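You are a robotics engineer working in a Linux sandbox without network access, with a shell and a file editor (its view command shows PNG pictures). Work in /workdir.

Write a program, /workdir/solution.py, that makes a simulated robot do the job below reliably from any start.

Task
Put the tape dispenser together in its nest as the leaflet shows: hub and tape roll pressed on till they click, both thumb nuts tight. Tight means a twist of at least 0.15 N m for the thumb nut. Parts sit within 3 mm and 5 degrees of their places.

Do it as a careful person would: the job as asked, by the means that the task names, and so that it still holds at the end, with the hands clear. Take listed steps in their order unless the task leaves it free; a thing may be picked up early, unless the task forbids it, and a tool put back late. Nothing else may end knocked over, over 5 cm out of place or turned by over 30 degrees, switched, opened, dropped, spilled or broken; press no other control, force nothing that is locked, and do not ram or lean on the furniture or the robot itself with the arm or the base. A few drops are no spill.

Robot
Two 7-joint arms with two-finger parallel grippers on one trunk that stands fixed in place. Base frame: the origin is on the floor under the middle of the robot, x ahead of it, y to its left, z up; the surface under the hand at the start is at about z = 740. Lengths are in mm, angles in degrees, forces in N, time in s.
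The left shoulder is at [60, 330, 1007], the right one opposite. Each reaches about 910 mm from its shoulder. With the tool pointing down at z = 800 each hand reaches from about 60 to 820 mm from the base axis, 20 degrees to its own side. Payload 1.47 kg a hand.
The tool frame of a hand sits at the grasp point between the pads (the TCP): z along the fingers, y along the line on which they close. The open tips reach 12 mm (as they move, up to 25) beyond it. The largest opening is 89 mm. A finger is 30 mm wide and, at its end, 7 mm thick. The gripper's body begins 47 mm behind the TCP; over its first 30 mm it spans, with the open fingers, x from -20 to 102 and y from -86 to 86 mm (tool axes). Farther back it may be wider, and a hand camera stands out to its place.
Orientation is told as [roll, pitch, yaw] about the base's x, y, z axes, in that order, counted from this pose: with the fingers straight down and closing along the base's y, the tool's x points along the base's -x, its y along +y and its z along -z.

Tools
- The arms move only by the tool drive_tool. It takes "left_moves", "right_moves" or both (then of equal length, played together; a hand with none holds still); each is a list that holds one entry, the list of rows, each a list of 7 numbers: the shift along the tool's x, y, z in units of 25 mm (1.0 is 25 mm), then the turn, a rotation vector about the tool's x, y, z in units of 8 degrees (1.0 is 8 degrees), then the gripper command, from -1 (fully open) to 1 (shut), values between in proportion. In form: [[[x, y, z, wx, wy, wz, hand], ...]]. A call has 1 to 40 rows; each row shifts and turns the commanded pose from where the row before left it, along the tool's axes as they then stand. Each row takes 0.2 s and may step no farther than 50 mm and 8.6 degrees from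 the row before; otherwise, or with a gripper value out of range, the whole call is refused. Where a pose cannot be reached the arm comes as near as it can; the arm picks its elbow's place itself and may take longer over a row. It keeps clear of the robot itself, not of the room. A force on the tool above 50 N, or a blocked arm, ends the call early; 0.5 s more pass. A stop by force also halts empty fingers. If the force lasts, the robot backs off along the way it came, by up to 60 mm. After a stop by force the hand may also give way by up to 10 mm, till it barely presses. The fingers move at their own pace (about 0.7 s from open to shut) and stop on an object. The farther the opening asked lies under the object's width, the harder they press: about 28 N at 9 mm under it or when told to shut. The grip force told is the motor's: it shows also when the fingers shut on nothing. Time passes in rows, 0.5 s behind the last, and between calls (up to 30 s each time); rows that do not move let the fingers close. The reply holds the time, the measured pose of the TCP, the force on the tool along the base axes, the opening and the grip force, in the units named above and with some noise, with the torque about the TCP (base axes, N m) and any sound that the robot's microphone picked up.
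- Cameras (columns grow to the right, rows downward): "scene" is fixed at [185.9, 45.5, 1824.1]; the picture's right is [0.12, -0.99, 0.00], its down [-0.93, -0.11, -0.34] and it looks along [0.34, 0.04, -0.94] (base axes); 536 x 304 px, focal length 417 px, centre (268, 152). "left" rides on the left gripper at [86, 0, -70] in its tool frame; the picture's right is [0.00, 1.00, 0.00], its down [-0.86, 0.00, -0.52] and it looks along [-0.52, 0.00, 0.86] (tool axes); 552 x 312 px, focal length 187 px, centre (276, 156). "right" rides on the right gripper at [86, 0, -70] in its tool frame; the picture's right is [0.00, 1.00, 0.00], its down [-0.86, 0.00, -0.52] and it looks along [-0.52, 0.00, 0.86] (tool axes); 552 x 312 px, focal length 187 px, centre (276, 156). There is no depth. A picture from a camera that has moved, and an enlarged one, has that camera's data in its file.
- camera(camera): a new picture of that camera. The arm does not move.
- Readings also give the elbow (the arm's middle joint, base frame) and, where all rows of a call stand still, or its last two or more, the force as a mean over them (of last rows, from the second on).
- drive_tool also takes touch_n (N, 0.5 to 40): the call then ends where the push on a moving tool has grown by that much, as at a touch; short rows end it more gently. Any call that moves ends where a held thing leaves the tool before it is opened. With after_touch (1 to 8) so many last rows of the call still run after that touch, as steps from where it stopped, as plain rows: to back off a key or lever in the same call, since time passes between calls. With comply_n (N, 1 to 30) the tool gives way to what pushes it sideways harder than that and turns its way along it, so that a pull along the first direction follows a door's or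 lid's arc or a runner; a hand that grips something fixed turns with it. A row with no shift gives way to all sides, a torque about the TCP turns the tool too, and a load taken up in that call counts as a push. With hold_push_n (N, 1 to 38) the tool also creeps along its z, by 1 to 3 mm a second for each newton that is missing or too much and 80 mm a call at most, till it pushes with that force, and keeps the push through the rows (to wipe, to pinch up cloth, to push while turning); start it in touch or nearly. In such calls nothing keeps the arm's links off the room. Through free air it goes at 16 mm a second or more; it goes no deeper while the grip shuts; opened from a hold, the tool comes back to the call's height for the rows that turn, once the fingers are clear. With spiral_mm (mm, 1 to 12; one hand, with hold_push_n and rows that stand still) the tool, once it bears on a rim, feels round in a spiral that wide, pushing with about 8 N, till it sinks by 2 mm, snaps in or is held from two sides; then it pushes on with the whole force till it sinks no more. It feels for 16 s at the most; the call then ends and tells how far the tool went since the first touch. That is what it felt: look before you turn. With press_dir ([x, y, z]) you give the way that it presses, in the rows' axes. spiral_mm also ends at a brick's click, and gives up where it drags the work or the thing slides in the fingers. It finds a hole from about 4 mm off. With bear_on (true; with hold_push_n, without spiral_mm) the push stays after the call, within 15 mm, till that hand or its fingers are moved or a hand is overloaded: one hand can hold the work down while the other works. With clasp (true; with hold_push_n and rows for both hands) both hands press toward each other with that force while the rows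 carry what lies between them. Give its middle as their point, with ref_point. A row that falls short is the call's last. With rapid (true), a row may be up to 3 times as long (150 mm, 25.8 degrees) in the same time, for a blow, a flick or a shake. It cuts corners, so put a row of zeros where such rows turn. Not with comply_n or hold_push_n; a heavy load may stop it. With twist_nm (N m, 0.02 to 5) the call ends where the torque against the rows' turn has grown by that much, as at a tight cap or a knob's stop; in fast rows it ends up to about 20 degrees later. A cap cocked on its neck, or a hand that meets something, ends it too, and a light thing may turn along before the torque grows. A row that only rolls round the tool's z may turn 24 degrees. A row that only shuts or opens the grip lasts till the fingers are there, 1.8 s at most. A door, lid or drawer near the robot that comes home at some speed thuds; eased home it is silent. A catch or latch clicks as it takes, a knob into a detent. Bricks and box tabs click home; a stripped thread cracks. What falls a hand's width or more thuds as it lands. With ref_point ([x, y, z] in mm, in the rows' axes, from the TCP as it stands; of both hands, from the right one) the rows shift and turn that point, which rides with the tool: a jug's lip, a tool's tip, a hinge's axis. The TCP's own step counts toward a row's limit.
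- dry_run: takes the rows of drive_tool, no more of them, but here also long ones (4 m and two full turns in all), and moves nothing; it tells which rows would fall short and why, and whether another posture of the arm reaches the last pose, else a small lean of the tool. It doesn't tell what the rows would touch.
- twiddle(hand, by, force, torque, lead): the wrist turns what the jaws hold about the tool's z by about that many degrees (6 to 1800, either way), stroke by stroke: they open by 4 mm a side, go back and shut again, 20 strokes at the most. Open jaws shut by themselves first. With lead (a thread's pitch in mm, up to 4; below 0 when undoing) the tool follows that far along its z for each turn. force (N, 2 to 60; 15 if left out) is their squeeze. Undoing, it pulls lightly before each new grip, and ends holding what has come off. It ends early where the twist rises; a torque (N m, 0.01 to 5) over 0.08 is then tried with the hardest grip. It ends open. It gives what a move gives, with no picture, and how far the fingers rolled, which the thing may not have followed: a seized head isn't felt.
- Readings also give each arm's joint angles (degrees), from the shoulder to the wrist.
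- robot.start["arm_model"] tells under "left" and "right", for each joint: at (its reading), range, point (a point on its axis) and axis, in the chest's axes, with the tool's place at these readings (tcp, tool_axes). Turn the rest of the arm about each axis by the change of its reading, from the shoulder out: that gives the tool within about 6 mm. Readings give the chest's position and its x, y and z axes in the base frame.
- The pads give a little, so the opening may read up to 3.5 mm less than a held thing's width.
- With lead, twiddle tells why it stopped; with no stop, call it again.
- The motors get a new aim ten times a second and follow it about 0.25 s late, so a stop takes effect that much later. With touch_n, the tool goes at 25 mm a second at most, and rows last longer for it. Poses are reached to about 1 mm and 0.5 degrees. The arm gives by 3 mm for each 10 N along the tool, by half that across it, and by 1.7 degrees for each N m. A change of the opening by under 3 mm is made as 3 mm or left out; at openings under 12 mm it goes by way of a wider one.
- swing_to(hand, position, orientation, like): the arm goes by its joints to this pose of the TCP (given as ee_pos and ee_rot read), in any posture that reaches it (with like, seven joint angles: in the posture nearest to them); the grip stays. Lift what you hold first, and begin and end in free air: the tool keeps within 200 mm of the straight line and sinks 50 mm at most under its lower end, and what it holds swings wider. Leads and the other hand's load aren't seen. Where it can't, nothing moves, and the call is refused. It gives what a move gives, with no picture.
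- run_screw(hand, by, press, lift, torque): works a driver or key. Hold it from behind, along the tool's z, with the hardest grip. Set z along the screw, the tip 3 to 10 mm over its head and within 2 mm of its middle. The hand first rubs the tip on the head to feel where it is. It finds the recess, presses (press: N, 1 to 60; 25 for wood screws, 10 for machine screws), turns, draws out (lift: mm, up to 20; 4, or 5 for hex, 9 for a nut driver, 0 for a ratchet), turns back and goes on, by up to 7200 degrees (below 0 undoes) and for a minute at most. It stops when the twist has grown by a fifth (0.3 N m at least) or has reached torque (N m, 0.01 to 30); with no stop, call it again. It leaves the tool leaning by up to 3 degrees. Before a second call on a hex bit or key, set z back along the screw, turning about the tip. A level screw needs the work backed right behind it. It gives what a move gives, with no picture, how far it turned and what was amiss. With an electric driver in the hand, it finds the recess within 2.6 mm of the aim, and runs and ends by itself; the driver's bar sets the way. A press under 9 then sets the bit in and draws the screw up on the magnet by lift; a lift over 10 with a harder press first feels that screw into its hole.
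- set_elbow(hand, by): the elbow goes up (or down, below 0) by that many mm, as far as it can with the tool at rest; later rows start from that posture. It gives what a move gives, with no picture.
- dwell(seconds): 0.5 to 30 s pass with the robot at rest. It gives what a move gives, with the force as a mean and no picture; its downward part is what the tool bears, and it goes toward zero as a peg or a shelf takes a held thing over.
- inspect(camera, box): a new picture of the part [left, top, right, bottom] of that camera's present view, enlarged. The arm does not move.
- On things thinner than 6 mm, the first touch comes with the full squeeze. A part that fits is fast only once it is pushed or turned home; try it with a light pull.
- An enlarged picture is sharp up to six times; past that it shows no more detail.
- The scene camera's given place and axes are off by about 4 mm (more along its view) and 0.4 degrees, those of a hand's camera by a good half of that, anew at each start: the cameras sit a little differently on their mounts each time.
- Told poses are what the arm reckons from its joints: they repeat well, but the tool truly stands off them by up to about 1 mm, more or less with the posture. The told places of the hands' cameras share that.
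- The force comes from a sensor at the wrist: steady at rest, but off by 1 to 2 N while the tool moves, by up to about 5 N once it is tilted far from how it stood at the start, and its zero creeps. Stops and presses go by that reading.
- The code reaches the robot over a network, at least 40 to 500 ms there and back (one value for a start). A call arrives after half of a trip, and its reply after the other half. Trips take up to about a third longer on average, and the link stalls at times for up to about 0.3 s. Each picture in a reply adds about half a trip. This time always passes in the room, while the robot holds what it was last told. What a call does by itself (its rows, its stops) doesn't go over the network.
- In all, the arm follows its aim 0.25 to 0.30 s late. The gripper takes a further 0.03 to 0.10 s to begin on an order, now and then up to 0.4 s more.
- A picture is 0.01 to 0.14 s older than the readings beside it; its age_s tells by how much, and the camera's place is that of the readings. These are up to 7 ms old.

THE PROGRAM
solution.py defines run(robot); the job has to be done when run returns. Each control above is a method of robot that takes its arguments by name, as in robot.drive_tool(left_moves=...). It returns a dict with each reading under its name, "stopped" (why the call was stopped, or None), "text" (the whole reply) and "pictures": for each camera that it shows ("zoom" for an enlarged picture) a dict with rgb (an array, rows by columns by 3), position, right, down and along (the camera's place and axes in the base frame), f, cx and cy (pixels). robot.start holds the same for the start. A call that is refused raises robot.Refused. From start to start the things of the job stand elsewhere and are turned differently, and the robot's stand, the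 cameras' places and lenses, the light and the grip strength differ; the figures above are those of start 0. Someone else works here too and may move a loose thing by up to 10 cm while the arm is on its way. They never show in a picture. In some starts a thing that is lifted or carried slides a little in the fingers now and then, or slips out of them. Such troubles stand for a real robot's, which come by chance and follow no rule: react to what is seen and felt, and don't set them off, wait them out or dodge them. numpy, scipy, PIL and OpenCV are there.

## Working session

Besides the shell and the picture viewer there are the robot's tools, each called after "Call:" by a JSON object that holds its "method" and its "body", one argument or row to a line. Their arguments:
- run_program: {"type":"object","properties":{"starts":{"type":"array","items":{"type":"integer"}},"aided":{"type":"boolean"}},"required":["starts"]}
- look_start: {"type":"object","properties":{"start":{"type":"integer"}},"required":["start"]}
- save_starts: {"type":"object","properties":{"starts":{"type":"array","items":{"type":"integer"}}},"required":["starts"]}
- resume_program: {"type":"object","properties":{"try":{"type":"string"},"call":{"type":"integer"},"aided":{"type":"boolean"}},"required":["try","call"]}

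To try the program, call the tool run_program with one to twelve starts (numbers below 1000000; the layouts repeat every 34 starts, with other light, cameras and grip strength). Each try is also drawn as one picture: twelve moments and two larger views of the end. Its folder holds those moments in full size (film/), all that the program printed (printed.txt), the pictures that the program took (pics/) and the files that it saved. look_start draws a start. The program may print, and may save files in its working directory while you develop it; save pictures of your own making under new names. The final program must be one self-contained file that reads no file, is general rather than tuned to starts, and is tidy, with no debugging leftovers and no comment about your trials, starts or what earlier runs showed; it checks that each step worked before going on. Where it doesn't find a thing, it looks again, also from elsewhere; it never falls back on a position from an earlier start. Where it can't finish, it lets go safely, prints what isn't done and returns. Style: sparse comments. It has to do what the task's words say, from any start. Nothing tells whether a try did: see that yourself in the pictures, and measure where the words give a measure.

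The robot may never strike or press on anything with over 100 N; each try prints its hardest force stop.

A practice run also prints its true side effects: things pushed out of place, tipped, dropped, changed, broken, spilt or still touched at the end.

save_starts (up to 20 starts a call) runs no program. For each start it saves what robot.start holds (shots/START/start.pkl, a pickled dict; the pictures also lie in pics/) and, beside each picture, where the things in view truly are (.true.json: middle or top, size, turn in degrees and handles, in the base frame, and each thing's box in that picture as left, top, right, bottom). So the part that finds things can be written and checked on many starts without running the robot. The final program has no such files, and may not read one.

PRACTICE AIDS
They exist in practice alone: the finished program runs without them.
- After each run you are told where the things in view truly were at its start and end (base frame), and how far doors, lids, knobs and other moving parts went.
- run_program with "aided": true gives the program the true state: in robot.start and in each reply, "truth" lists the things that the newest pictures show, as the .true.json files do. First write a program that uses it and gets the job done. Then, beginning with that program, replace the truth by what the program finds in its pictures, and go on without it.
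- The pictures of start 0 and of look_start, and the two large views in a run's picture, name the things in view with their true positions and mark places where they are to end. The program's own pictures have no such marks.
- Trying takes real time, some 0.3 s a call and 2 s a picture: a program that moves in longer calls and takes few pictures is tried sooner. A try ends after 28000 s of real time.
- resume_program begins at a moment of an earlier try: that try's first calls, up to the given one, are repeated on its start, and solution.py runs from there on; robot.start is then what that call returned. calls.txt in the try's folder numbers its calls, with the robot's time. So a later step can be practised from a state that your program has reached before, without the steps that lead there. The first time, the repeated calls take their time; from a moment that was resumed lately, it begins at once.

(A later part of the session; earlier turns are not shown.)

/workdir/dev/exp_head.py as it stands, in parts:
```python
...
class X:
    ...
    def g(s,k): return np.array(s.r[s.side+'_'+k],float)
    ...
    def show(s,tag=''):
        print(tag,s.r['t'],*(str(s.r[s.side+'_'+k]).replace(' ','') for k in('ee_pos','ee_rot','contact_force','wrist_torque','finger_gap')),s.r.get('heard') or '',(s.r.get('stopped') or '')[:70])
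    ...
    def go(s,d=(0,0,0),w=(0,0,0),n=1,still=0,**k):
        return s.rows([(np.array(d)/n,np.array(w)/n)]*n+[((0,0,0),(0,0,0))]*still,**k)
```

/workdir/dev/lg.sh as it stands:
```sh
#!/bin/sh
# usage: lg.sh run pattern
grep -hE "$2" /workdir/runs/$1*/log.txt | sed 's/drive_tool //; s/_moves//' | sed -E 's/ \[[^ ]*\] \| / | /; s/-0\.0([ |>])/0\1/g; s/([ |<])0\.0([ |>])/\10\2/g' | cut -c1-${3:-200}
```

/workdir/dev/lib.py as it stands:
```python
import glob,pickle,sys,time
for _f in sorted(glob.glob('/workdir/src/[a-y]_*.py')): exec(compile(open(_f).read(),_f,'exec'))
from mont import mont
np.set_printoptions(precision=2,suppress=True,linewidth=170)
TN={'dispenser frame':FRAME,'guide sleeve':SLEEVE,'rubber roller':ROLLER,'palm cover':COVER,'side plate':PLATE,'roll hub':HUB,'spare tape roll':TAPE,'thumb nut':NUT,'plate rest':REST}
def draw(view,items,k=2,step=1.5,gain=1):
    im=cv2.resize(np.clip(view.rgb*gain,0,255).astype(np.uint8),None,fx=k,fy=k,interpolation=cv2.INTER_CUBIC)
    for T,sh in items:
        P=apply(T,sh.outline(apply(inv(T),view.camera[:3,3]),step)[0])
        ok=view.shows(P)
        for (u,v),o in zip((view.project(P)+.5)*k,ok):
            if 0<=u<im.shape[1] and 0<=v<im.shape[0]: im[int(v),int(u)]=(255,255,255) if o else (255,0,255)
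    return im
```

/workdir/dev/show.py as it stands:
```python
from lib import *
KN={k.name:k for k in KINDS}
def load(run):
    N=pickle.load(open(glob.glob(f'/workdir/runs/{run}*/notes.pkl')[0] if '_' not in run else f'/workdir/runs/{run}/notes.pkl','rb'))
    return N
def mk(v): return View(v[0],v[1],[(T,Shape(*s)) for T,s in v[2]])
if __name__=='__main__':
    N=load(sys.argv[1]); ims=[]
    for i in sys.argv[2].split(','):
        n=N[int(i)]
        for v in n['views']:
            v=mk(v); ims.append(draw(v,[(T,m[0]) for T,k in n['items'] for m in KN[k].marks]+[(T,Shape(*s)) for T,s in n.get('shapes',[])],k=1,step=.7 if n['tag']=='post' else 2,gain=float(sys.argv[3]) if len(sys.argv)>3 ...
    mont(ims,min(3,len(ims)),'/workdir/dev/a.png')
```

```bash
cd /workdir && for s in 35 36; do dev/lg.sh 017_start$s '^# (post|frame|plan|down|spiral|settled|cover|nudge|TROUBLE|pressed|confirm)' 90 | sed -E 's/^# //; s/^(plan [a-z]+ [a-z]*).*/\n\1/; s/([0-9]\.[0-9])[0-9]/\1/g' | tr '\n' '~' | sed 's/~~/\n/g; s/~/; /g; s/|0 0\(\.0\)\? 0\(\.0\)\?>/>/g'; echo; done
```

```text
; plan frame ; settled [-0.0 -0.1 -0.0] [0.0 0.0 0.0]; settled [0.0 0.6 0.0] [0.0 0.0 0.0]; down <0.4 -0.1 0.8|0 0.0 -0.1> [0.6 1.1 0.1]; confirm <0.4 0 0.8|-0.2 0 -0.2> 0.9 @4
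plan hub ; settled [0.5 1.0 -0.0] [0.6 0.6 0.0]; frame <-0.3 -0.4 0|0 0 -0.1> [0.8] @7; settled [0.2 -0.0 -0.0] [0.6 0.3 0.0]; down <0.3 0.6 2.4|0 0.2 -0.2> [0.4 0.7 0.8]; confirm <-0.1 0.1 2.1> 0.9 @9; settled [0.1 0.8 0.0] [0.6 1.1 0.0]; pressed True -0.3
plan tape roll; settled [-0.4 1.1 -0.0] [-0.9 0.5 0.0]; frame <0.1 -0.7 0> [0.7] @12; settled [0.1 0.9 -0.0] [0.1 0.2 0.0]; down <0.3 -0.6 7.0|-0.1 0.1 0> [0.5 0.5 -1.3]; confirm <-0.6 0.7 2.4|-0.1 -0.1 0> 0.9 @14; settled [0.8 0.6 -0.0] [0.0 0.1 0.0]; TROUBLE the tape roll is not where it was put; settled [-0.0 0.2 -0.0] [0.0 0.1 0.0]; TROUBLE the tape roll is not where it was put; settled [0.1 -0.6 -0.0] [0.2 -0.3 0.0]; pressed True -1.0
plan guide sleeve; settled [-0.5 1.1 0.0] [0.1 0.1 0.0]; frame <0.3 -0.8 0|0 0 -0.1> [0.7] @17; settled [0.6 -0.6 0.0] [0.6 -0.4 0.0]; down <0.3 -0.1 0.4|-0.2 0 0> [0.4 0.3 -0.2]; confirm <0.4 1.5 0.4|0 0.1 0> 0.9 @19
plan rubber roller; settled [0.1 0.0 0.0] [0.3 -0.1 0.0]; frame <0 0.2 0|0.0 0 -0.1> [0.7] @22; settled [0.1 -0.0 0.0] [-0.1 -0.2 0.0]; down <-0.9 -0.8 0.5|-0.4 0 -0.1> [-0.5 0.6 2.1]; confirm <-0.4 -0.7 1.1|0 0.1 0> 0.7 @24
plan palm cover; settled [0.6 -0.1 -0.0] [0.0 -0.7 0.0]; frame <0 -0.1 0|0 0 0.1> [0.8] @27; post <0 0.0 0|0.0 0 0.0> 0.0 @28; settled [-0.1 0.6 -0.0] [-0.4 -0.2 0.0]; down <0.4 0.2 8.0|-0.1 0.2 0> [-0.1 0.8 -0.2]; confirm <0.4 0 0.9|0 0.2 -0.6> 0.8 @30; cover <0.6 -0.6 0|0.0 0 -0.6> 0.9 @31; cover <0.5 -0.6 0|0.0 0 -0.6> 0.9 @32; settled [0.7 0.5 -0.0] [-0.1 0.3 0.0]; nudge <-0.5 0.3 -1.5|0.2 0 -0.1> [0.1 0.0 -0.3]; cover <-0.4 -2.6 0.1|0 0 -3.2> 0.9 @33; cover <-0.4 -2.6 0.1|0 0 -3.2> 0.9 @34; settled [-0.9 0.1 0.0] [-0.4 0.3 0.0]; nudge <-2.7 0.3 -1.3|0.1 0 0.1> [1.2 -0.9 2.1]; cover <0 -2.9 0|0.0 0 -3.4> 0.9 @35; settled [-0.1 0.2 0.0] [-0.3 -0.4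 0.0]; nudge <0.7 0.1 -1.2|0.2 0 0.1> [-1.5 -1.4 3.2]; cover <-0.2 -0.4 0.1|0 0 -0.3> 0.9 @36
plan side plate; settled [-0.3 0.0 -0.0] [0.3 0.5 0.0]; frame <-0.7 -0.1 0|0 0 -0.3> [0.8] @39; post <0 0.0 0> 0.0 @40; post <0 1.7 0> 0.8 @41; settled [0.0 -0.8 0.0] [1.2 0.5 0.0]; down <-0.2 -0.2 2.6|0 -0.2 0.1> [0.4 -0.3 0.8]; confirm <-0.3 -1.7 0.6|0.1 0 0.4> 0.8 @43
plan thumb nut; settled [-0.0 0.8 0.0] [-0.1 0.1 0.0]; frame <-0.4 0.3 0> [0.8] @46; settled [-0.1 0.6 0.0] [-0.3 0.1 0.0]; down <0.5 -0.4 7.0|-0.1 -0.1 -0.1> [0.9 0.6 0.4]; confirm <0.5 0.5 7.5> 0.8 @48; settled [-0.1 0.5 0.0] [0.1 0.2 0.0]
plan thumb nut; settled [-0.4 0.0 0.0] [-0.1 0.3 0.0]; frame <-0.3 -0.4 0|0.0 0 -0.3> [0.8] @52; settled [-0.0 -0.3 -0.0] [-0.4 0.1 0.0]; down <0.4 0.3 11.3|0.1 0 0.1> [0.9 -0.3 -0.2]; frame <-0.3 0.1 0|0 0.0 0.2> [0.8] @54; settled [0.4 -0.3 0.0] [0.9 -0.4 0.0]; down <0.4 0.4 6.6|-0.1 0 -0.3> [2.6 0.4 1.1]; confirm <0.3 0.8 7.5> 0.8 @56; settled [0.0 0.0 -0.0] [0.7 -0.3 0.0]; 
; plan frame ; settled [-0.0 -0.1 0.0] [-0.3 -0.2 0.0]; settled [-0.1 0.0 -0.0] [-0.2 0.0 0.0]; down <0.3 0.5 0.7|-0.2 0 0> [-0.1 -0.2 0.0]; confirm <-0.1 -0.1 0.4> 0.9 @4
plan hub ; settled [-0.4 0.5 -0.0] [-0.1 0.2 0.0]; frame <-0.4 0.3 0> [0.8] @7; settled [0.3 0.2 -0.0] [-1.0 0.7 0.0]; down <-0.7 0.8 1.5|-0.1 0.3 -0.3> [0.0 -0.3 0.6]; confirm <-0.5 -0.8 1.0|0.1 0 0> 0.8 @9; settled [0.0 0.2 0.0] [0.0 0.2 0.0]; pressed True 1.4
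plan tape roll; settled [-0.0 0.8 0.0] [1.4 0.3 0.0]; frame <-0.6 -0.7 0|0 0 -0.1> [0.8] @12; settled [-0.1 -0.1 -0.0] [0.7 -0.4 0.0]; down <0 0.1 6.8|0.2 -0.2 0> [0.1 -0.2 -1.1]; confirm <0 1.0 1.2|-0.1 0 0> 0.9 @14; settled [0.1 -0.5 -0.0] [0.6 -0.4 0.0]; pressed True 0.2
plan guide sleeve; settled [-0.3 -0.2 -0.0] [-0.5 -1.8 0.0]; frame <-0.2 -0.4 0|0 0.0 -0.2> [0.7] @17; settled [-0.1 0.5 0.0] [-0.4 -0.6 0.0]; down <0.8 1.0 0.6|0.4 -0.2 0.3> [-0.1 -0.7 0.7]; confirm <-0.9 0.5 0.1> 0.9 @19
plan rubber roller; settled [-0.8 0.0 0.0] [-0.3 -0.4 0.0]; frame <-0.7 -0.2 0|0 0 -0.2> [0.7] @22; settled [0.0 -0.2 0.0] [0.2 -0.7 0.0]; down <-0.2 0.7 0.2|0.1 -0.1 -0.1> [-0.3 -0.4 1.5]; confirm <0 0.8 0|0 0.2 0> 0.6 @24
plan palm cover; settled [-0.1 0.6 -0.0] [-0.0 0.5 0.0]; frame <-0.9 0.3 0|0 0 0.2> [0.7] @27; post <0 0.0 0> 0.0 @28; settled [0.2 -0.2 -0.0] [0.4 0.6 0.0]; down <0.5 0.4 8.1|0.2 -0.3 -0.4> [0.2 -0.6 0.4]; confirm <1.6 1.5 0.7|0.1 0 1.9> 0.8 @30; cover <1.0 1.1 0.1|0 0.0 2.3> 0.9 @31; settled [-0.1 0.8 -0.0] [0.7 0.9 0.0]; nudge <-0.5 0.7 -0.8|0.1 -0.2 0.4> [0.5 -0.9 1.2]; cover <0.6 -0.9 0.1|0 0.0 -0.2> 0.9 @32; cover <0.6 -0.9 0.1|0 0.0 -0.2> 0.9 @33; settled [-0.1 -0.4 0.0] [-0.6 0.7 0.0]; nudge <-0.2 2.5 -0.8|0 -0.1 -0.2> [-0.3 -1.7 2.4]; cover <0.4 -2.4 0|0 0.0 -1.8> 0.9 @34; settled [0.1 -0.0 0.0] [0.4 -0.2 0.0]; nudge <-0.2 5.7 -0.8|-0.2 0.4 0.4> [0.3 -0.9 2.3]; cover <0.2 -3.5 -0.1|0 0.0 -3.4> 0.9 @35; cover <0.2 -3.3 -0.1|0 0.0 -3.4> 0.9 @36; settled [0.9 0.3 -0.0] [0.3 0.1 0.0]; nudge <-3.6 0.7 -1.1|0.1 -0.1 -0.1> [1.0 -1.3 2.0]; cover <0.5 -3.4 -0.1|0 0.0 -3.0> 0.9 @37; settled [0.1 0.4 0.0] [1.2 0.3 0.0]; nudge <-1.7 1.7 -1.1|0 0.4 0.2> [1.4 -1.6 2.1]; cover <-0.1 -3.5 0.1|0 0.0 -4.1> 0.7 @38; settled [-0.0 -0.1 -0.0] [0.4 -0.6 0.0]; nudge <-1.4 0 -1.0|0.3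 -0.3 -0.1> [1.6 -0.7 2.5]; cover <0 -3.1 0.1|0 0.0 -3.5> 0.7 @39; settled [-0.0 -0.1 0.0] [0.1 -0.6 0.0]; nudge <-1.0 0.8 -1.2|-0.1 0.2 0.2> [1.6 -1.1 2.0]; cover <-0.1 -2.4 0|0 0.0 -3.1> 0.6 @40; TROUBLE the palm cover stands askew; cover <-0.2 -2.4 0|0.0 0 -3.0> 0.6 @41; settled [0.4 0.6 0.0] [0.1 0.5 0.0]; nudge <-0.8 0.4 -1.2|-0.1 0.1 -0.1> [-0.7 -1.8 2.5]; cover <0.5 -1.0 0.1|0 0.0 -0.4> 0.9 @42; cover <0.5 -1.0 0|0.0 0 -0.4> 0.9 @43; settled [-0.1 0.0 -0.0] [-0.3 0.1 0.0]; nudge <-1.2 2.1 -1.3|-0.1 -0.2 0.1> [2.6 -3.7 -0.2]; cover <0.3 -2.2 0|0 0.0 -1.6> 0.9 @44; settled [-0.7 -0.0 -0.0] [0.2 0.1 0.0]; nudge <-0.2 -0.4 -1.2|0.1 0 0> [1.9 -2.7 1.8]; cover <0.2 -3.2 0|0 0.0 -3.7> 0.9 @45; cover <0.2 -3.1 -0.1|0 0.0 -3.6> 0.9 @46; settled [0.1 -0.2 -0.0] [0.5 -0.0 0.0]; nudge <0.2 0.4 -1.3|0.2 -0.2 -0.1> [-0.7 -0.9 1.8]; cover <0.1 -0.1 0.1|0 0.0 0.5> 0.9 @47
plan side plate; settled [-0.0 0.3 -0.0] [0.3 0.0 0.0]; frame <-0.4 0.1 0|0 0 -0.1> [0.9] @50; post <0 0.0 0> 0.0 @51; post <0 1.2 0> 0.7 @52; settled [0.3 -0.5 -0.0] [0.2 0.3 0.0]; down <-0.2 0.8 2.9|0 -0.1 0> [0.3 -1.0 0.2]; confirm <0.1 -0.4 0.7|0.1 0 0.1> 0.7 @54
plan thumb nut; settled [0.6 0.2 -0.0] [0.0 -0.0 0.0]; frame <-0.4 0.1 0|0 0 0.1> [0.8] @57; settled [0.5 -0.4 0.0] [0.6 -0.7 0.0]; down <0.1 -0.3 5.4|-0.1 -0.3 0> [0.0 -0.6 0.4]; confirm <-0.3 0.5 6.0> 0.8 @59; settled [0.0 0.6 0.0] [0.3 -0.1 0.0]
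plan thumb nut; settled [0.1 -0.4 0.0] [-1.0 -2.4 0.0]; frame <0.1 -0.3 0|0 0 -0.8> [0.8] @63; settled [-0.3 -0.5 0.0] [-1.0 -2.0 0.0]; down <0 0.8 6.8|0.3 -0.1 0.1> [0.9 -0.1 2.2]; confirm <-0.8 0.5 7.1> 0.8 @65; settled [0.2 0.1 -0.0] [0.0 0.2 0.0]; 
```

```bash
cd /workdir && for s in 35 36; do dev/lg.sh 017_start$s '^# (stroke 2[0-9]{3}|stroke 19[0-9]{2}|ramp|nut)' 90 | sed -E 's/^# //; s/([0-9]\.[0-9])0/\1/g' ; echo; done
```

```text
nut 84 <0.6 0.4 7.2|0 0 0> [0.8] @49
stroke 1934.3 84.14 True [0.4 -0.1 -0.1] [0.04 0.13 -0.05] 22.5 
stroke 2018.44 84.14 True [0.4 0.0 1.1] [0.05 0.15 -0.01] 22.5 
stroke 2102.58 84.14 True [-0.1 0.0 0.2] [0.06 0.16 -0.03] 22.8 
stroke 2169.92 67.34 False [-2.1 1.2 0.6] [0.01 0.16 -0.06] 22.8 
stroke 2178.45 8.54 False [-0.1 0.6 0.0] [0.03 0.17 -0.13] 22.8 
stroke 2179.19 0.74 False [0.5 -0.5 0.1] [-0.02 0.13 -0.14] 22.8 
ramp 2.24 [1.7 -0.9 -0.2] [0.03 0.17 0.27] 22.8 
ramp 4.24 [1.4 -0.3 -0.3] [-0.01 0.17 0.25] 22.8 
ramp 6.24 [1.3 -0.2 -0.3] [0.02 0.18 0.22] 22.8 
ramp 8.24 [1.2 -0.2 -0.4] [0.02 0.18 0.2] 22.8 
ramp 10.34 [1.4 -0.6 -0.3] [0.04 0.17 0.18] 22.8 
ramp 12.34 [1.3 -0.6 -0.3] [0.03 0.15 0.14] 22.8 
ramp 14.34 [1.1 -0.5 -0.2] [0.03 0.13 0.12] 22.8 
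ramp 16.64 [1.1 0.0 -0.2] [0.0 0.17 0.1] 22.5 
ramp 18.34 [1.5 -0.3 -0.1] [0.01 0.17 0.15] 22.5 
ramp 20.24 [1.2 -0.4 -0.1] [0.02 0.15 0.21] 21.9 
ramp 22.04 [1.4 -0.6 -0.1] [0.03 0.18 0.26] 22.5 
ramp 24.14 [1.4 -0.4 -0.2] [0.01 0.17 0.34] 22.5 
nut 144 <-0.2 0.6 7.3|0 0 0> [0.81] @57
stroke 2019.96 144.39 True [-0.1 -0.5 -0.2] [0.05 0.21 -0.04] 22.8 
stroke 2164.25 144.29 True [0.2 -0.1 0.1] [0.08 0.18 0.03] 22.5 
stroke 2179.14 14.89 False [-0.2 0.7 0.3] [0.05 0.15 -0.07] 22.5 
stroke 2183.63 4.49 False [-0.8 -0.2 0.0] [0.04 0.13 -0.03] 22.8 
stroke 2184.62 0.99 False [-1.2 0.7 0.4] [0.03 0.17 -0.1] 22.8 
ramp 2.89 [0.7 -0.8 -0.5] [0.06 0.21 0.05] 22.8 
ramp 4.79 [1.0 -1.2 -0.4] [0.08 0.2 0.05] 22.8 
ramp 6.89 [0.3 -2.3 -0.3] [0.03 0.22 0.09] 22.8 
ramp 8.79 [1.0 -1.1 -0.4] [0.02 0.2 0.06] 22.8 
ramp 10.79 [1.2 -0.2 -0.5] [-0.01 0.19 0.06] 22.8 
ramp 12.59 [0.1 -2.5 -0.1] [0.01 0.2 0.07] 22.8 
ramp 14.89 [1.3 -1.1 -0.5] [0.02 0.19 0.07] 22.8 
ramp 16.69 [1.6 -0.4 -0.5] [0.01 0.2 0.06] 22.8 
ramp 18.89 [0.4 -2.1 -0.1] [-0.01 0.21 0.08] 22.8 
ramp 20.79 [1.3 -1.1 -0.4] [0.03 0.2 0.1] 22.8 
ramp 22.79 [1.7 -0.8 -0.3] [0.06 0.21 0.14] 22.8 
ramp 24.79 [0.9 -1.8 0.1] [-0.04 0.19 0.15] 22.8 
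ramp 26.59 [1.7 -0.8 -0.3] [0.05 0.2 0.1] 22.8 
ramp 28.69 [1.7 -0.2 -0.2] [0.01 0.2 0.09] 22.8 

nut 75 <-0.1 0.5 6.0|0 0 0> [0.83] @60
stroke 1950.93 75.01 True [0.0 -0.1 -0.1] [0.01 -0.03 0.0] 22.7 
stroke 2025.84 74.91 True [0.0 0.0 0.1] [0.03 0.02 -0.01] 22.7 
stroke 2100.95 75.11 True [0.4 0.3 0.4] [0.02 -0.03 0.03] 22.7 
stroke 2176.16 75.21 True [0.5 0.1 0.0] [0.05 -0.01 0.02] 22.7 
stroke 2192.88 16.71 False [1.2 1.1 0.7] [0.0 0.0 -0.02] 22.7 
stroke 2198.09 5.21 False [0.4 0.9 0.1] [0.01 -0.02 -0.06] 22.4 
stroke 2203.6 5.51 False [0.8 1.0 -0.1] [0.04 0.0 -0.08] 22.4 
ramp 6.91 [0.0 -0.4 0.3] [0.02 -0.02 0.26] 22.1 
ramp 8.71 [0.1 -0.4 0.3] [0.02 -0.02 0.31] 22.4 
ramp 10.71 [-0.1 -0.3 0.3] [0.0 -0.02 0.38] 22.4 
nut 144 <-0.6 0.6 6.8|0 0 0> [0.82] @66
stroke 2015.56 143.94 True [-0.2 0.0 -0.1] [0.06 0.12 -0.02] 22.7 
stroke 2159.6 144.04 True [-0.3 -0.2 0.1] [0.04 0.06 0.04] 22.7 
stroke 2169.84 10.24 False [-0.8 0.6 0.5] [0.07 0.08 -0.17] 22.4 
stroke 2172.68 2.84 False [-0.4 0.9 0.4] [0.06 0.14 -0.09] 22.7 
stroke 2174.42 1.74 False [-0.3 0.7 0.2] [0.07 0.13 -0.07] 22.7 
ramp 3.14 [1.0 -0.5 -0.4] [0.07 0.12 0.12] 22.7 
ramp 5.24 [0.8 -0.1 -0.5] [0.02 0.11 0.11] 22.7 
ramp 7.14 [0.8 -0.2 -0.5] [0.03 0.1 0.11] 22.7 
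ramp 9.24 [0.9 -0.3 -0.4] [0.04 0.11 0.14] 22.7 
ramp 11.34 [0.9 -0.3 -0.5] [0.05 0.12 0.14] 22.7 
ramp 13.24 [1.0 -0.3 -0.5] [0.04 0.13 0.18] 22.7 
ramp 15.04 [1.0 -0.3 -0.5] [0.05 0.11 0.12] 22.7 
ramp 17.24 [2.8 -0.1 -0.4] [0.07 0.04 0.13] 22.7 
ramp 19.44 [1.4 0.0 -0.4] [0.05 0.12 0.12] 22.7 
ramp 21.14 [0.5 0.0 -0.4] [0.03 0.09 0.11] 22.7 
ramp 23.34 [0.8 -0.3 -0.5] [0.03 0.12 0.11] 22.7 
ramp 25.14 [1.2 -0.4 -0.4] [0.04 0.12 0.11] 22.7 
ramp 27.24 [0.9 -0.3 -0.4] [0.02 0.12 0.08] 22.4 
ramp 29.34 [0.9 -0.3 -0.5] [0.06 0.12 0.14] 22.4 
```

```bash
cd /workdir && for s in 35 36; do grep -E '^# (stroke 2[0-9]{3}|ramp|nut)|truth thumb nut|truth dispenser frame' runs/017_start$s/log.txt | awk '/# nut/{p=0; print ""} /stroke 21[0-9][0-9]/{p=1} p' | sed -E 's/  truth thumb nut.*yaw (.*)\.0/n\1/; s/  truth dispenser frame \((.*)\.0, (.*)\.0, .*yaw (.*)\.0/f(\1,\2,\3)/; s/# stroke ([0-9]+)[^ ]* [^ ]* (.).*/| S\1\2/; s/# ramp ([0-9]+)[^ ]* \[.*\] \[[^ ]* [^ ]* (.*)\].*/| r\1:\2/' | tr '\n' ' '; echo; done; dev/lg.sh 017_start35 '.' 150 | grep -B3 -A1 -E "not where it was put|^# top" | head -30; cd dev; python show.py 017_start35 14,28,40,41,33,35
```

```text
 | S2102T n-31 n-31 n-90 | S2169F n-90 n-97 | S2178F n-97 f(594,-8,-90) n-96 | S2179F n-98 | r2:0.27 n-98 | r4:0.25 | r6:0.22 | r8:0.20 | r10:0.18 | r12:0.14 | r14:0.12 | r16:0.10 | r18:0.15 | r20:0.21 | r22:0.26 | r24:0.34 n14 n14 n-1 n-1 n-1 n-1 n-1 n-1 n-1 n-97 n-1 n-1 n-1 n-1 n-1 n-1  | S2164T n-16 | S2179F f(594,-9,-90) n-97 n-16 n-20 | S2183F n-20 f(594,-9,-91) n-96 n-22 | S2184F n-24 | r2:0.05 n-25 | r4:0.05 n-27 | r6:0.09 n-29 | r8:0.06 n-31 | r10:0.06 n-33 | r12:0.07 n-35 | r14:0.07 n-37 | r16:0.06 n-39 | r18:0.08 n-41 | r20:0.10 n-43 | r22:0.14 n-45 | r24:0.15 n-46 | r26:0.10 n-48 | r28:0.09 
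 | S2100T n-87 n-162 | S2176T n-172 | S2192F n-172 n-174 | S2198F f(594,91,-90) n-174 n-175 | S2203F | r6:0.26 | r8:0.31 | r10:0.38 n-175 n178 n178 n178 n178 n177 n177 n177 n177 n-174 n177  | S2159T n179 n180 f(593,91,-89) n-173 n174 | S2169F n-174 n173 n170 | S2172F n171 n-174 n168 | S2174F n167 | r3:0.12 n165 | r5:0.11 n163 | r7:0.11 n162 | r9:0.14 n161 | r11:0.14 n159 | r13:0.18 n158 | r15:0.12 n157 | r17:0.13 n156 | r19:0.12 | r21:0.11 n155 | r23:0.11 | r25:0.11 n154 | r27:0.08 | r29:0.14 
# settled [0.16 0.88 0.00] [0.66 1.15 0.00]
109 right=11 touch_n=4 -> t=188.6 [588.6,-35.7,819.4] [-0.1,0.2,-150.7] [0.2,0.2,0.8] [-0.04,0.03,-0.01] 0 | TOUCH
  truth roll hub (590.0, -35.0, 778.0) tilt 0 yaw -26.0
# top -0.56
110 right=6 hold_push_n=8 bear_on=True -> t=190.6 [589.0,-35.5,819.3] [0.2,0.3,-150.7] [-0.5,1.0,8.2] [-0.12,0.1,-0.01] 0 | 
--
# settled [0.85 0.63 -0.00] [0.00 0.16 0.00]
149 right=11 touch_n=4 -> t=251.0 [588.2,-35.2,818.9] [0.3,0.1,-150.7] [-0.5,-0.3,3.5] [0.04,0.14,-0.02] 88.8 | 
  truth spare tape roll (590.0, -34.0, 785.0) tilt 0 yaw -59.0
# TROUBLE the tape roll is not where it was put
150 left=3 -> t=252.4 [379.8,449.8,1040.5] [-0.1,-0.1,-180.0] [0.0,0.2,-0.1] [-0.03,0.0,0.01] 88.8 | 
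--
159 right=2 -> t=263.9 [588.3,-35.5,844.5] [0.3,0.1,-150.7] [0.1,0.5,0.1] [-0.07,0.01,-0.03] 88.8 | 
# settled [-0.05 0.23 -0.00] [0.07 0.16 0.00]
160 right=11 touch_n=4 -> t=266.9 [588.6,-34.9,819.1] [0.2,0.1,-150.7] [-0.9,-0.4,3.4] [-0.02,0.09,-0.02] 88.8 | 
# TROUBLE the tape roll is not where it was put
161 left=3 -> t=268.3 [379.8,449.9,1040.5] [-0.1,-0.1,-180.0] [0.0,0.2,-0.3] [-0.01,0.0,0.0] 88.8 | 
--
170 right=2 -> t=280.0 [588.1,-34.6,844.7] [0.3,0.1,-150.7] [0.4,0.2,0.0] [-0.02,0.05,-0.02] 88.8 | 
# settled [0.15 -0.67 -0.00] [0.21 -0.33 0.00]
171 right=11 touch_n=4 -> t=283.0 [589.0,-34.9,819.2] [0.2,0.1,-150.7] [0.3,0.1,0.8] [0.0,0.07,-0.02] 88.8 | TOUCH
# top -0.51
172 right=6 hold_push_n=8 bear_on=True -> t=285.1 [589.0,-34.8,819.0] [0.2,0.1,-150.7] [0.7,0.7,7.4] [-0.03,0.07,-0.02] 89.1 | 
```

View /workdir/dev/a.png

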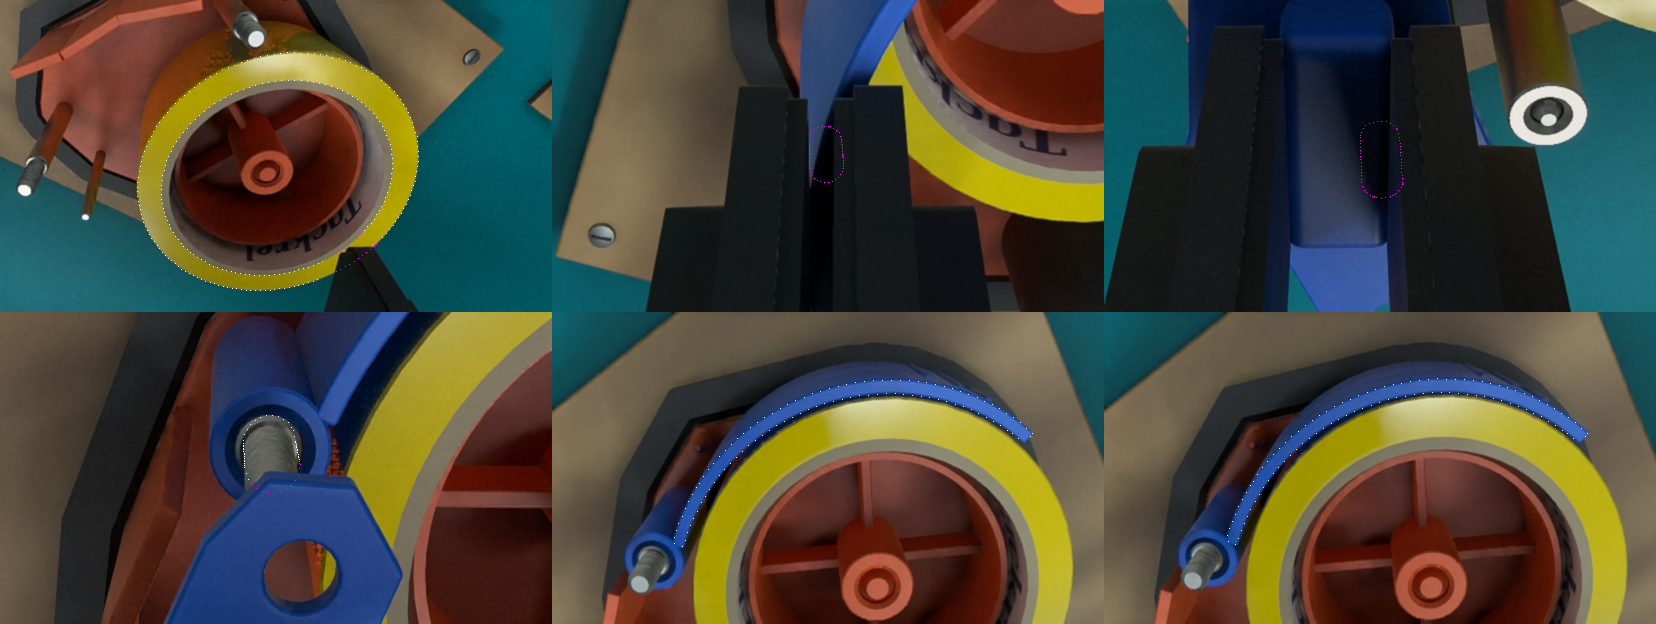

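```bash
cd /workdir/dev && cat > nuts.py <<'EOF'
import re,sys,glob
for f in sorted(sum([glob.glob(f'/workdir/runs/{a}*/log.txt') for a in sys.argv[1:]],[])):
    yaw={};tot={};out='';cur=None;n=0
    for l in open(f):
        m=re.match(r'  truth thumb nut \((.*), (.*), (.*)\) tilt (\d+) yaw (.*)',l)
        if m:
            x,y,z,t,w=map(float,m.groups())
            if not 815<z<828: continue
            k='A' if x<595 else 'B'
            if k in yaw: tot[k]=tot.get(k,0)+(yaw[k]-w+100)%360-100
            yaw[k]=w; zz=z
        if l.startswith('# nut'): cur='AB'[min(n,1)]; n+=1; tot[cur]=0; out+='\n  '+cur+' y0=%s'%yaw.get(cur); c=0
        if l.startswith('# stroke'):
            a=l.split(); c+=1
            if c<3 or float(a[2])>2050: out+=' %.0f%s/%.0f(z%.0f)'%(float(a[2]),a[4][0],tot[cur],zz)
    print(f[14:-8],out,tot)
EOF
python nuts.py 017 011; grep -h twiddle ../runs/009*/log.txt ../runs/010*/log.txt | cut -c1-520
```

```text
011_start38 
  A y0=-29.0 79[/78(z824) 157[/156(z825) 2111[/2116(z819) 2185[/2188(z818)
  B y0=-85.0 144[/144(z824) 289[/289(z819) 2158[/2142(z819) {'A': 2190.0, 'B': 2179.0}
017_start35 
  A y0=-86.0 84T/84(z824) 168T/168(z824) 2103T/2106(z818) 2170F/2164(z818) 2178F/2171(z818) 2179F/2170(z818)
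  B y0=-1.0 144T/144(z824) 288T/288(z824) 2164T/2160(z819) 2179F/2175(z819) 2184F/2179(z819) 2185F/2181(z819) {'A': 2170.0, 'B': 2207.0}
017_start36 
  A y0=-146.0 75T/75(z824) 150T/150(z824) 2101T/2101(z818) 2176T/2176(z818) 2193F/2186(z818) 2198F/2188(z818) 2204F/2189(z818)
  B y0=177.0 144T/143(z824) 288T/287(z824) 2160T/2158(z819) 2170F/2163(z819) 2173F/2167(z819) 2174F/2169(z819) {'A': 2188.0, 'B': 2183.0}
279 twiddle hand=right by=60 lead=1.00 torque=0.20 -> t=392.9 [556.0,93.1,847.6] [-0.1,0.0,135.2] [0.4,0.4,0.0] [-0.06,0.06,0.01] 34.7 [43.8,42.7,-4.8,75.4,3.7,61.9,83.3] | fingers rolled: 60.0 / strokes: 1
# twiddled <0.2 -0.6 5.7|-0.1 0.2 -59.8> [0.40 0.40 0.00]
280 twiddle hand=right by=200 lead=1.00 torque=0.20 -> t=409.4 [556.3,93.3,847.0] [-0.4,0.0,114.8] [0.3,0.0,0.0] [-0.01,0.04,0.0] 34.7 [46.2,42.7,-8.2,75.9,6.2,61.4,102.4] | fingers rolled: 200.0 / strokes: 2
# twiddled <0.5 -0.6 5.1|0.2 0.2 -80.2> [0.30 0.00 0.00]
281 twiddle hand=right by=720 lead=1.00 torque=0.20 -> t=458.1 [556.3,92.6,847.2] [-1.1,-0.6,114.6] [0.4,0.4,0.1] [-0.07,0.05,0.01] 34.4 [45.4,41.8,-7.2,77.5,5.9,59.8,102.6] | fingers rolled: 720.0 / strokes: 5
# twiddled <0.6 -0.9 5.3|0.9 0.8 -80.4> [0.40 0.40 0.10]
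282 twiddle hand=right by=1800 lead=1.00 torque=0.20 -> t=517.8 [556.7,93.4,846.2] [-0.8,-1.2,53.9] [0.3,0.4,-0.1] [-0.07,0.05,0.01] 34.4 [53.4,43.2,-18.4,77.2,13.8,60.4,159.2] | fingers rolled: 960.0 / strokes: 6
# twiddled <0.8 -0.4 4.3|0.6 1.4 -141.1> [0.30 0.40 -0.10]
283 twiddle hand=right by=1800 lead=1.00 torque=0.20 -> t=551.0 [556.4,93.7,846.6] [-0.2,1.9,-148.0] [0.4,0.3,-0.2] [-0.05,0.06,0.02] 34.4 [32.8,41.7,10.9,78.3,-8.5,58.8,13.2] | fingers rolled: 252.0 / strokes: 4 / stopped: the twist at the wrist rose to the torque asked for
# twiddled <1.8 1.0 4.7|-0.0 -1.7 17.0> [0.40 0.30 -0.20]
284 twiddle hand=right by=1800 lead=1.00 torque=0.20 -> t=565.2 [557.2,92.8,846.9] [0.1,1.9,-147.8] [0.4,0.5,0.1] [-0.09,0.07,0.0] 34.4 [32.9,41.8,10.7,78.2,-8.7,59.0,13.0] | fingers rolled: 47.0 / strokes: 2 / stopped: the twist at the wrist rose to the torque asked for
# twiddled <2.4 -0.3 5.0|-0.3 -1.7 17.2> [0.40 0.50 0.10]
307 twiddle hand=right by=60 lead=1.00 torque=0.20 -> t=599.4 [630.4,58.1,849.7] [0.3,0.0,75.5] [0.4,0.3,0.3] [-0.05,0.06,0.0] 34.7 [44.4,54.8,-19.9,56.3,17.2,71.6,131.5] | fingers rolled: 60.0 / strokes: 1
# twiddled <0.3 -0.0 7.0|-0.3 -0.0 -59.9> [0.40 0.30 0.30]
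308 twiddle hand=right by=200 lead=1.00 torque=0.20 -> t=615.7 [630.7,58.2,849.2] [0.3,-0.2,55.6] [0.2,0.4,0.5] [-0.07,0.03,0.0] 34.7 [45.1,54.9,-21.3,56.6,18.6,71.4,150.8] | fingers rolled: 200.0 / strokes: 2
# twiddled <0.5 0.4 6.5|-0.3 0.2 -79.8> [0.20 0.40 0.50]
309 twiddle hand=right by=720 lead=1.00 torque=0.20 -> t=663.0 [630.0,58.0,847.7] [-0.4,-0.2,55.6] [0.2,0.3,-0.1] [-0.06,0.03,0.01] 34.7 [44.4,54.0,-18.9,58.0,15.9,70.0,151.9] | fingers rolled: 720.0 / strokes: 5
# twiddled <0.4 -0.2 5.0|0.4 0.2 -79.8> [0.20 0.30 -0.10]
310 twiddle hand=right by=1800 lead=1.00 torque=0.20 -> t=731.6 [631.3,58.6,847.0] [0.8,0.1,45.2] [0.4,0.2,-0.1] [-0.04,0.06,0.02] 34.7 [43.6,55.2,-18.9,55.7,17.1,71.6,161.8] | fingers rolled: 1090.0 / strokes: 7
# twiddled <0.4 1.0 4.3|-0.8 -0.1 -90.2> [0.40 0.20 -0.10]
311 twiddle hand=right by=1800 lead=1.00 torque=0.20 -> t=753.6 [631.7,57.0,846.6] [0.2,-0.7,118.6] [0.2,0.1,0.0] [-0.04,0.03,0.01] 34.4 [37.5,53.7,-6.9,56.6,6.7,70.2,92.5] | fingers rolled: 85.0 / strokes: 3 / stopped: the twist at the wrist rose to the torque asked for
# twiddled <1.6 0.2 4.0|-0.2 0.7 -16.8> [0.20 0.10 0.00]
312 twiddle hand=right by=1800 lead=1.00 torque=0.20 -> t=765.2 [631.9,55.7,846.7] [0.2,-0.8,114.2] [0.1,0.1,0.2] [-0.03,0.01,0.02] 34.7 [37.8,53.4,-7.7,57.3,7.4,69.7,96.5] | fingers rolled: 1.0 / strokes: 2 / stopped: the twist at the wrist rose to the torque asked for
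# twiddled <2.6 -0.6 4.1|-0.2 0.8 -21.2> [0.10 0.10 0.20]
```

```bash
cd /workdir && grep -E "^[0-9]+ " runs/017_start35/log.txt | tail -3 | cut -c1-200; cat dev/exp_head.py > solution.py; cat >> solution.py <<'EOF'
def run(robot):
    x=X(robot,'right',0); x.show('start')
    if abs(x.g('ee_pos')[0]-631)>5 or x.g('finger_gap')<20: return
    def nut(): return '%s %s'%([t['yaw'] for t in x.r.get('truth',[]) if t['name']=='thumb nut' and t['centre'][0]>600],x.r.get('heard') or '')
    def line(tag): print(tag,x.g('ee_rot')[2],x.g('wrist_torque')[2],x.g('finger_gap'),'S' if x.r['stopped'] else '',nut())
    for t in (0.15,0.2,0.25,0.3,0.35,0.4,0.5):
        x.go(w=(0,0,-3),n=6,twist_nm=t,tag=None); line(t)
    for i in range(14):
        x.go(w=(0,0,-6),n=2,tag=None); line('p')
    for t in (0.15,0.2,0.25,0.3,0.35,0.4,0.5):
        x.go(w=(0,0,-3),n=6,twist_nm=t,tag=None); line(t)
    print(x.r['right_grip_force'])
EOF
```

```text
619 drive_tool right_moves=2 -> t=1002.2 [630.5,7.3,841.3] [0.0,-0.1,-106.0] [1.7,-0.2,-0.2] [0.01,0.2,0.09] 22.8 [18.5,47.3,18.9,70.7,-15.4,64.5,-35.6] | 
620 drive_tool right_moves=1 -> t=1003.4 [630.5,7.3,841.3] [0.0,-0.1,-106.1] [1.5,0.0,-0.2] [0.0,0.21,-0.04] 26.7 [18.5,47.3,18.9,70.7,-15.4,64.5,-35.5] | 
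621 drive_tool right_moves=2 REFUSED row 1 steps farther than a row can; nothing moved
```

Call:
{"method": "resume_program", "body": {
  "try": "017_start35",
  "call": 620,
  "aided": true
}}

```text
start 35: the program ran to its end; ended at 1050 s after 28 calls; force stops 0; side effects: td nut is still touched; picture: runs/018_start35/film.png
truly, at the start (base frame, mm): dispenser frame middle [508.0, 196.0, 776.0], turned 164.0 degrees; guide sleeve middle [731.0, 35.0, 765.0], turned 141.0 degrees; rubber roller middle [727.0, 143.0, 765.0], turned -16.0 degrees; palm cover middle [712.0, -44.0, 765.0], turned -46.0 degrees; side plate middle [751.0, -403.0, 746.0], turned 23.0 degrees; roll hub middle [562.0, -166.0, 759.0], turned -26.0 degrees; spare tape roll middle [425.0, -300.0, 764.0], turned -72.0 degrees; thumb nut middle [730.0, -259.0, 746.0], turned -86.0 degrees; thumb nut middle [571.0, -342.0, 746.0], turned 13.0 degrees; plate rest middle [710.0, -180.0, 747.0], turned -90.0 degrees
truly, at the end (base frame, mm): dispenser frame middle [593.0, -9.0, 788.0], turned -91.0 degrees; guide sleeve middle [545.0, 20.0, 783.0], turned -125.0 degrees; rubber roller middle [558.0, 44.0, 783.0], turned -60.0 degrees; palm cover middle [625.0, -36.0, 783.0], turned -94.0 degrees; side plate middle [594.0, 30.0, 815.0], turned -91.0 degrees; roll hub middle [590.0, -35.0, 777.0], turned -28.0 degrees; spare tape roll middle [590.0, -35.0, 784.0], turned -60.0 degrees; thumb nut middle [558.0, 43.0, 818.0], turned -98.0 degrees; thumb nut middle [631.0, 7.0, 819.0], turned -92.0 degrees; plate rest middle [710.0, -180.0, 747.0], turned -90.0 degrees; dispenser leaflet middle [896.0, 38.0, 873.0], turned -94.0 degrees
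start 1003.4 [630.6,7.2,841.3] [0.0,-0.1,-106.1] [1.5,0.0,-0.2] [0.0,0.21,-0.04] 26.7  
0.15 -106.9 -0.03 22.8 S [-48.0] 
0.2 -107.7 -0.06 22.8 S [-49.0] 
0.25 -109.1 -0.06 22.8 S [-50.0] 
0.3 -111.6 0.09 22.8  [-52.0] 
0.35 -114.7 0.13 22.8  [-55.0] 
0.4 -117.7 0.1 22.8  [-57.0] 
0.5 -120.7 0.1 22.8  [-60.0] 
p -126.6 0.09 22.8  [-62.0] 
p -132.9 0.07 22.5  [-63.0] 
p -138.5 0.1 21.9  [-64.0] 
p -144.6 0.15 22.5  [-67.0] 
p -150.5 0.15 22.8  [-69.0] 
p -156.5 0.13 22.8  [-71.0] 
p -162.5 0.12 22.8  [-73.0] 
p -168.7 0.1 22.8  [-74.0] 
p -174.9 0.08 22.5  [-75.0] 
p 179.4 0.13 21.9  [-76.0] 
p 173.4 0.16 22.5  [-78.0] 
p 167.6 0.15 22.8  [-81.0] 
p 161.6 0.15 22.8  [-83.0] 
p 155.4 0.17 22.8  [-84.0] 
0.15 152.5 0.1 22.8  [-86.0] 
0.2 149.4 0.14 22.8  [-88.0] 
0.25 146.5 0.12 22.8  [-89.0] 
0.3 143.3 0.13 22.8  [-90.0] 
0.35 140.4 0.11 22.8  [-91.0] 
0.4 137.3 0.11 22.5  [-91.0] 
0.5 134.5 0.13 22.5  [-92.0] 
28.2
```

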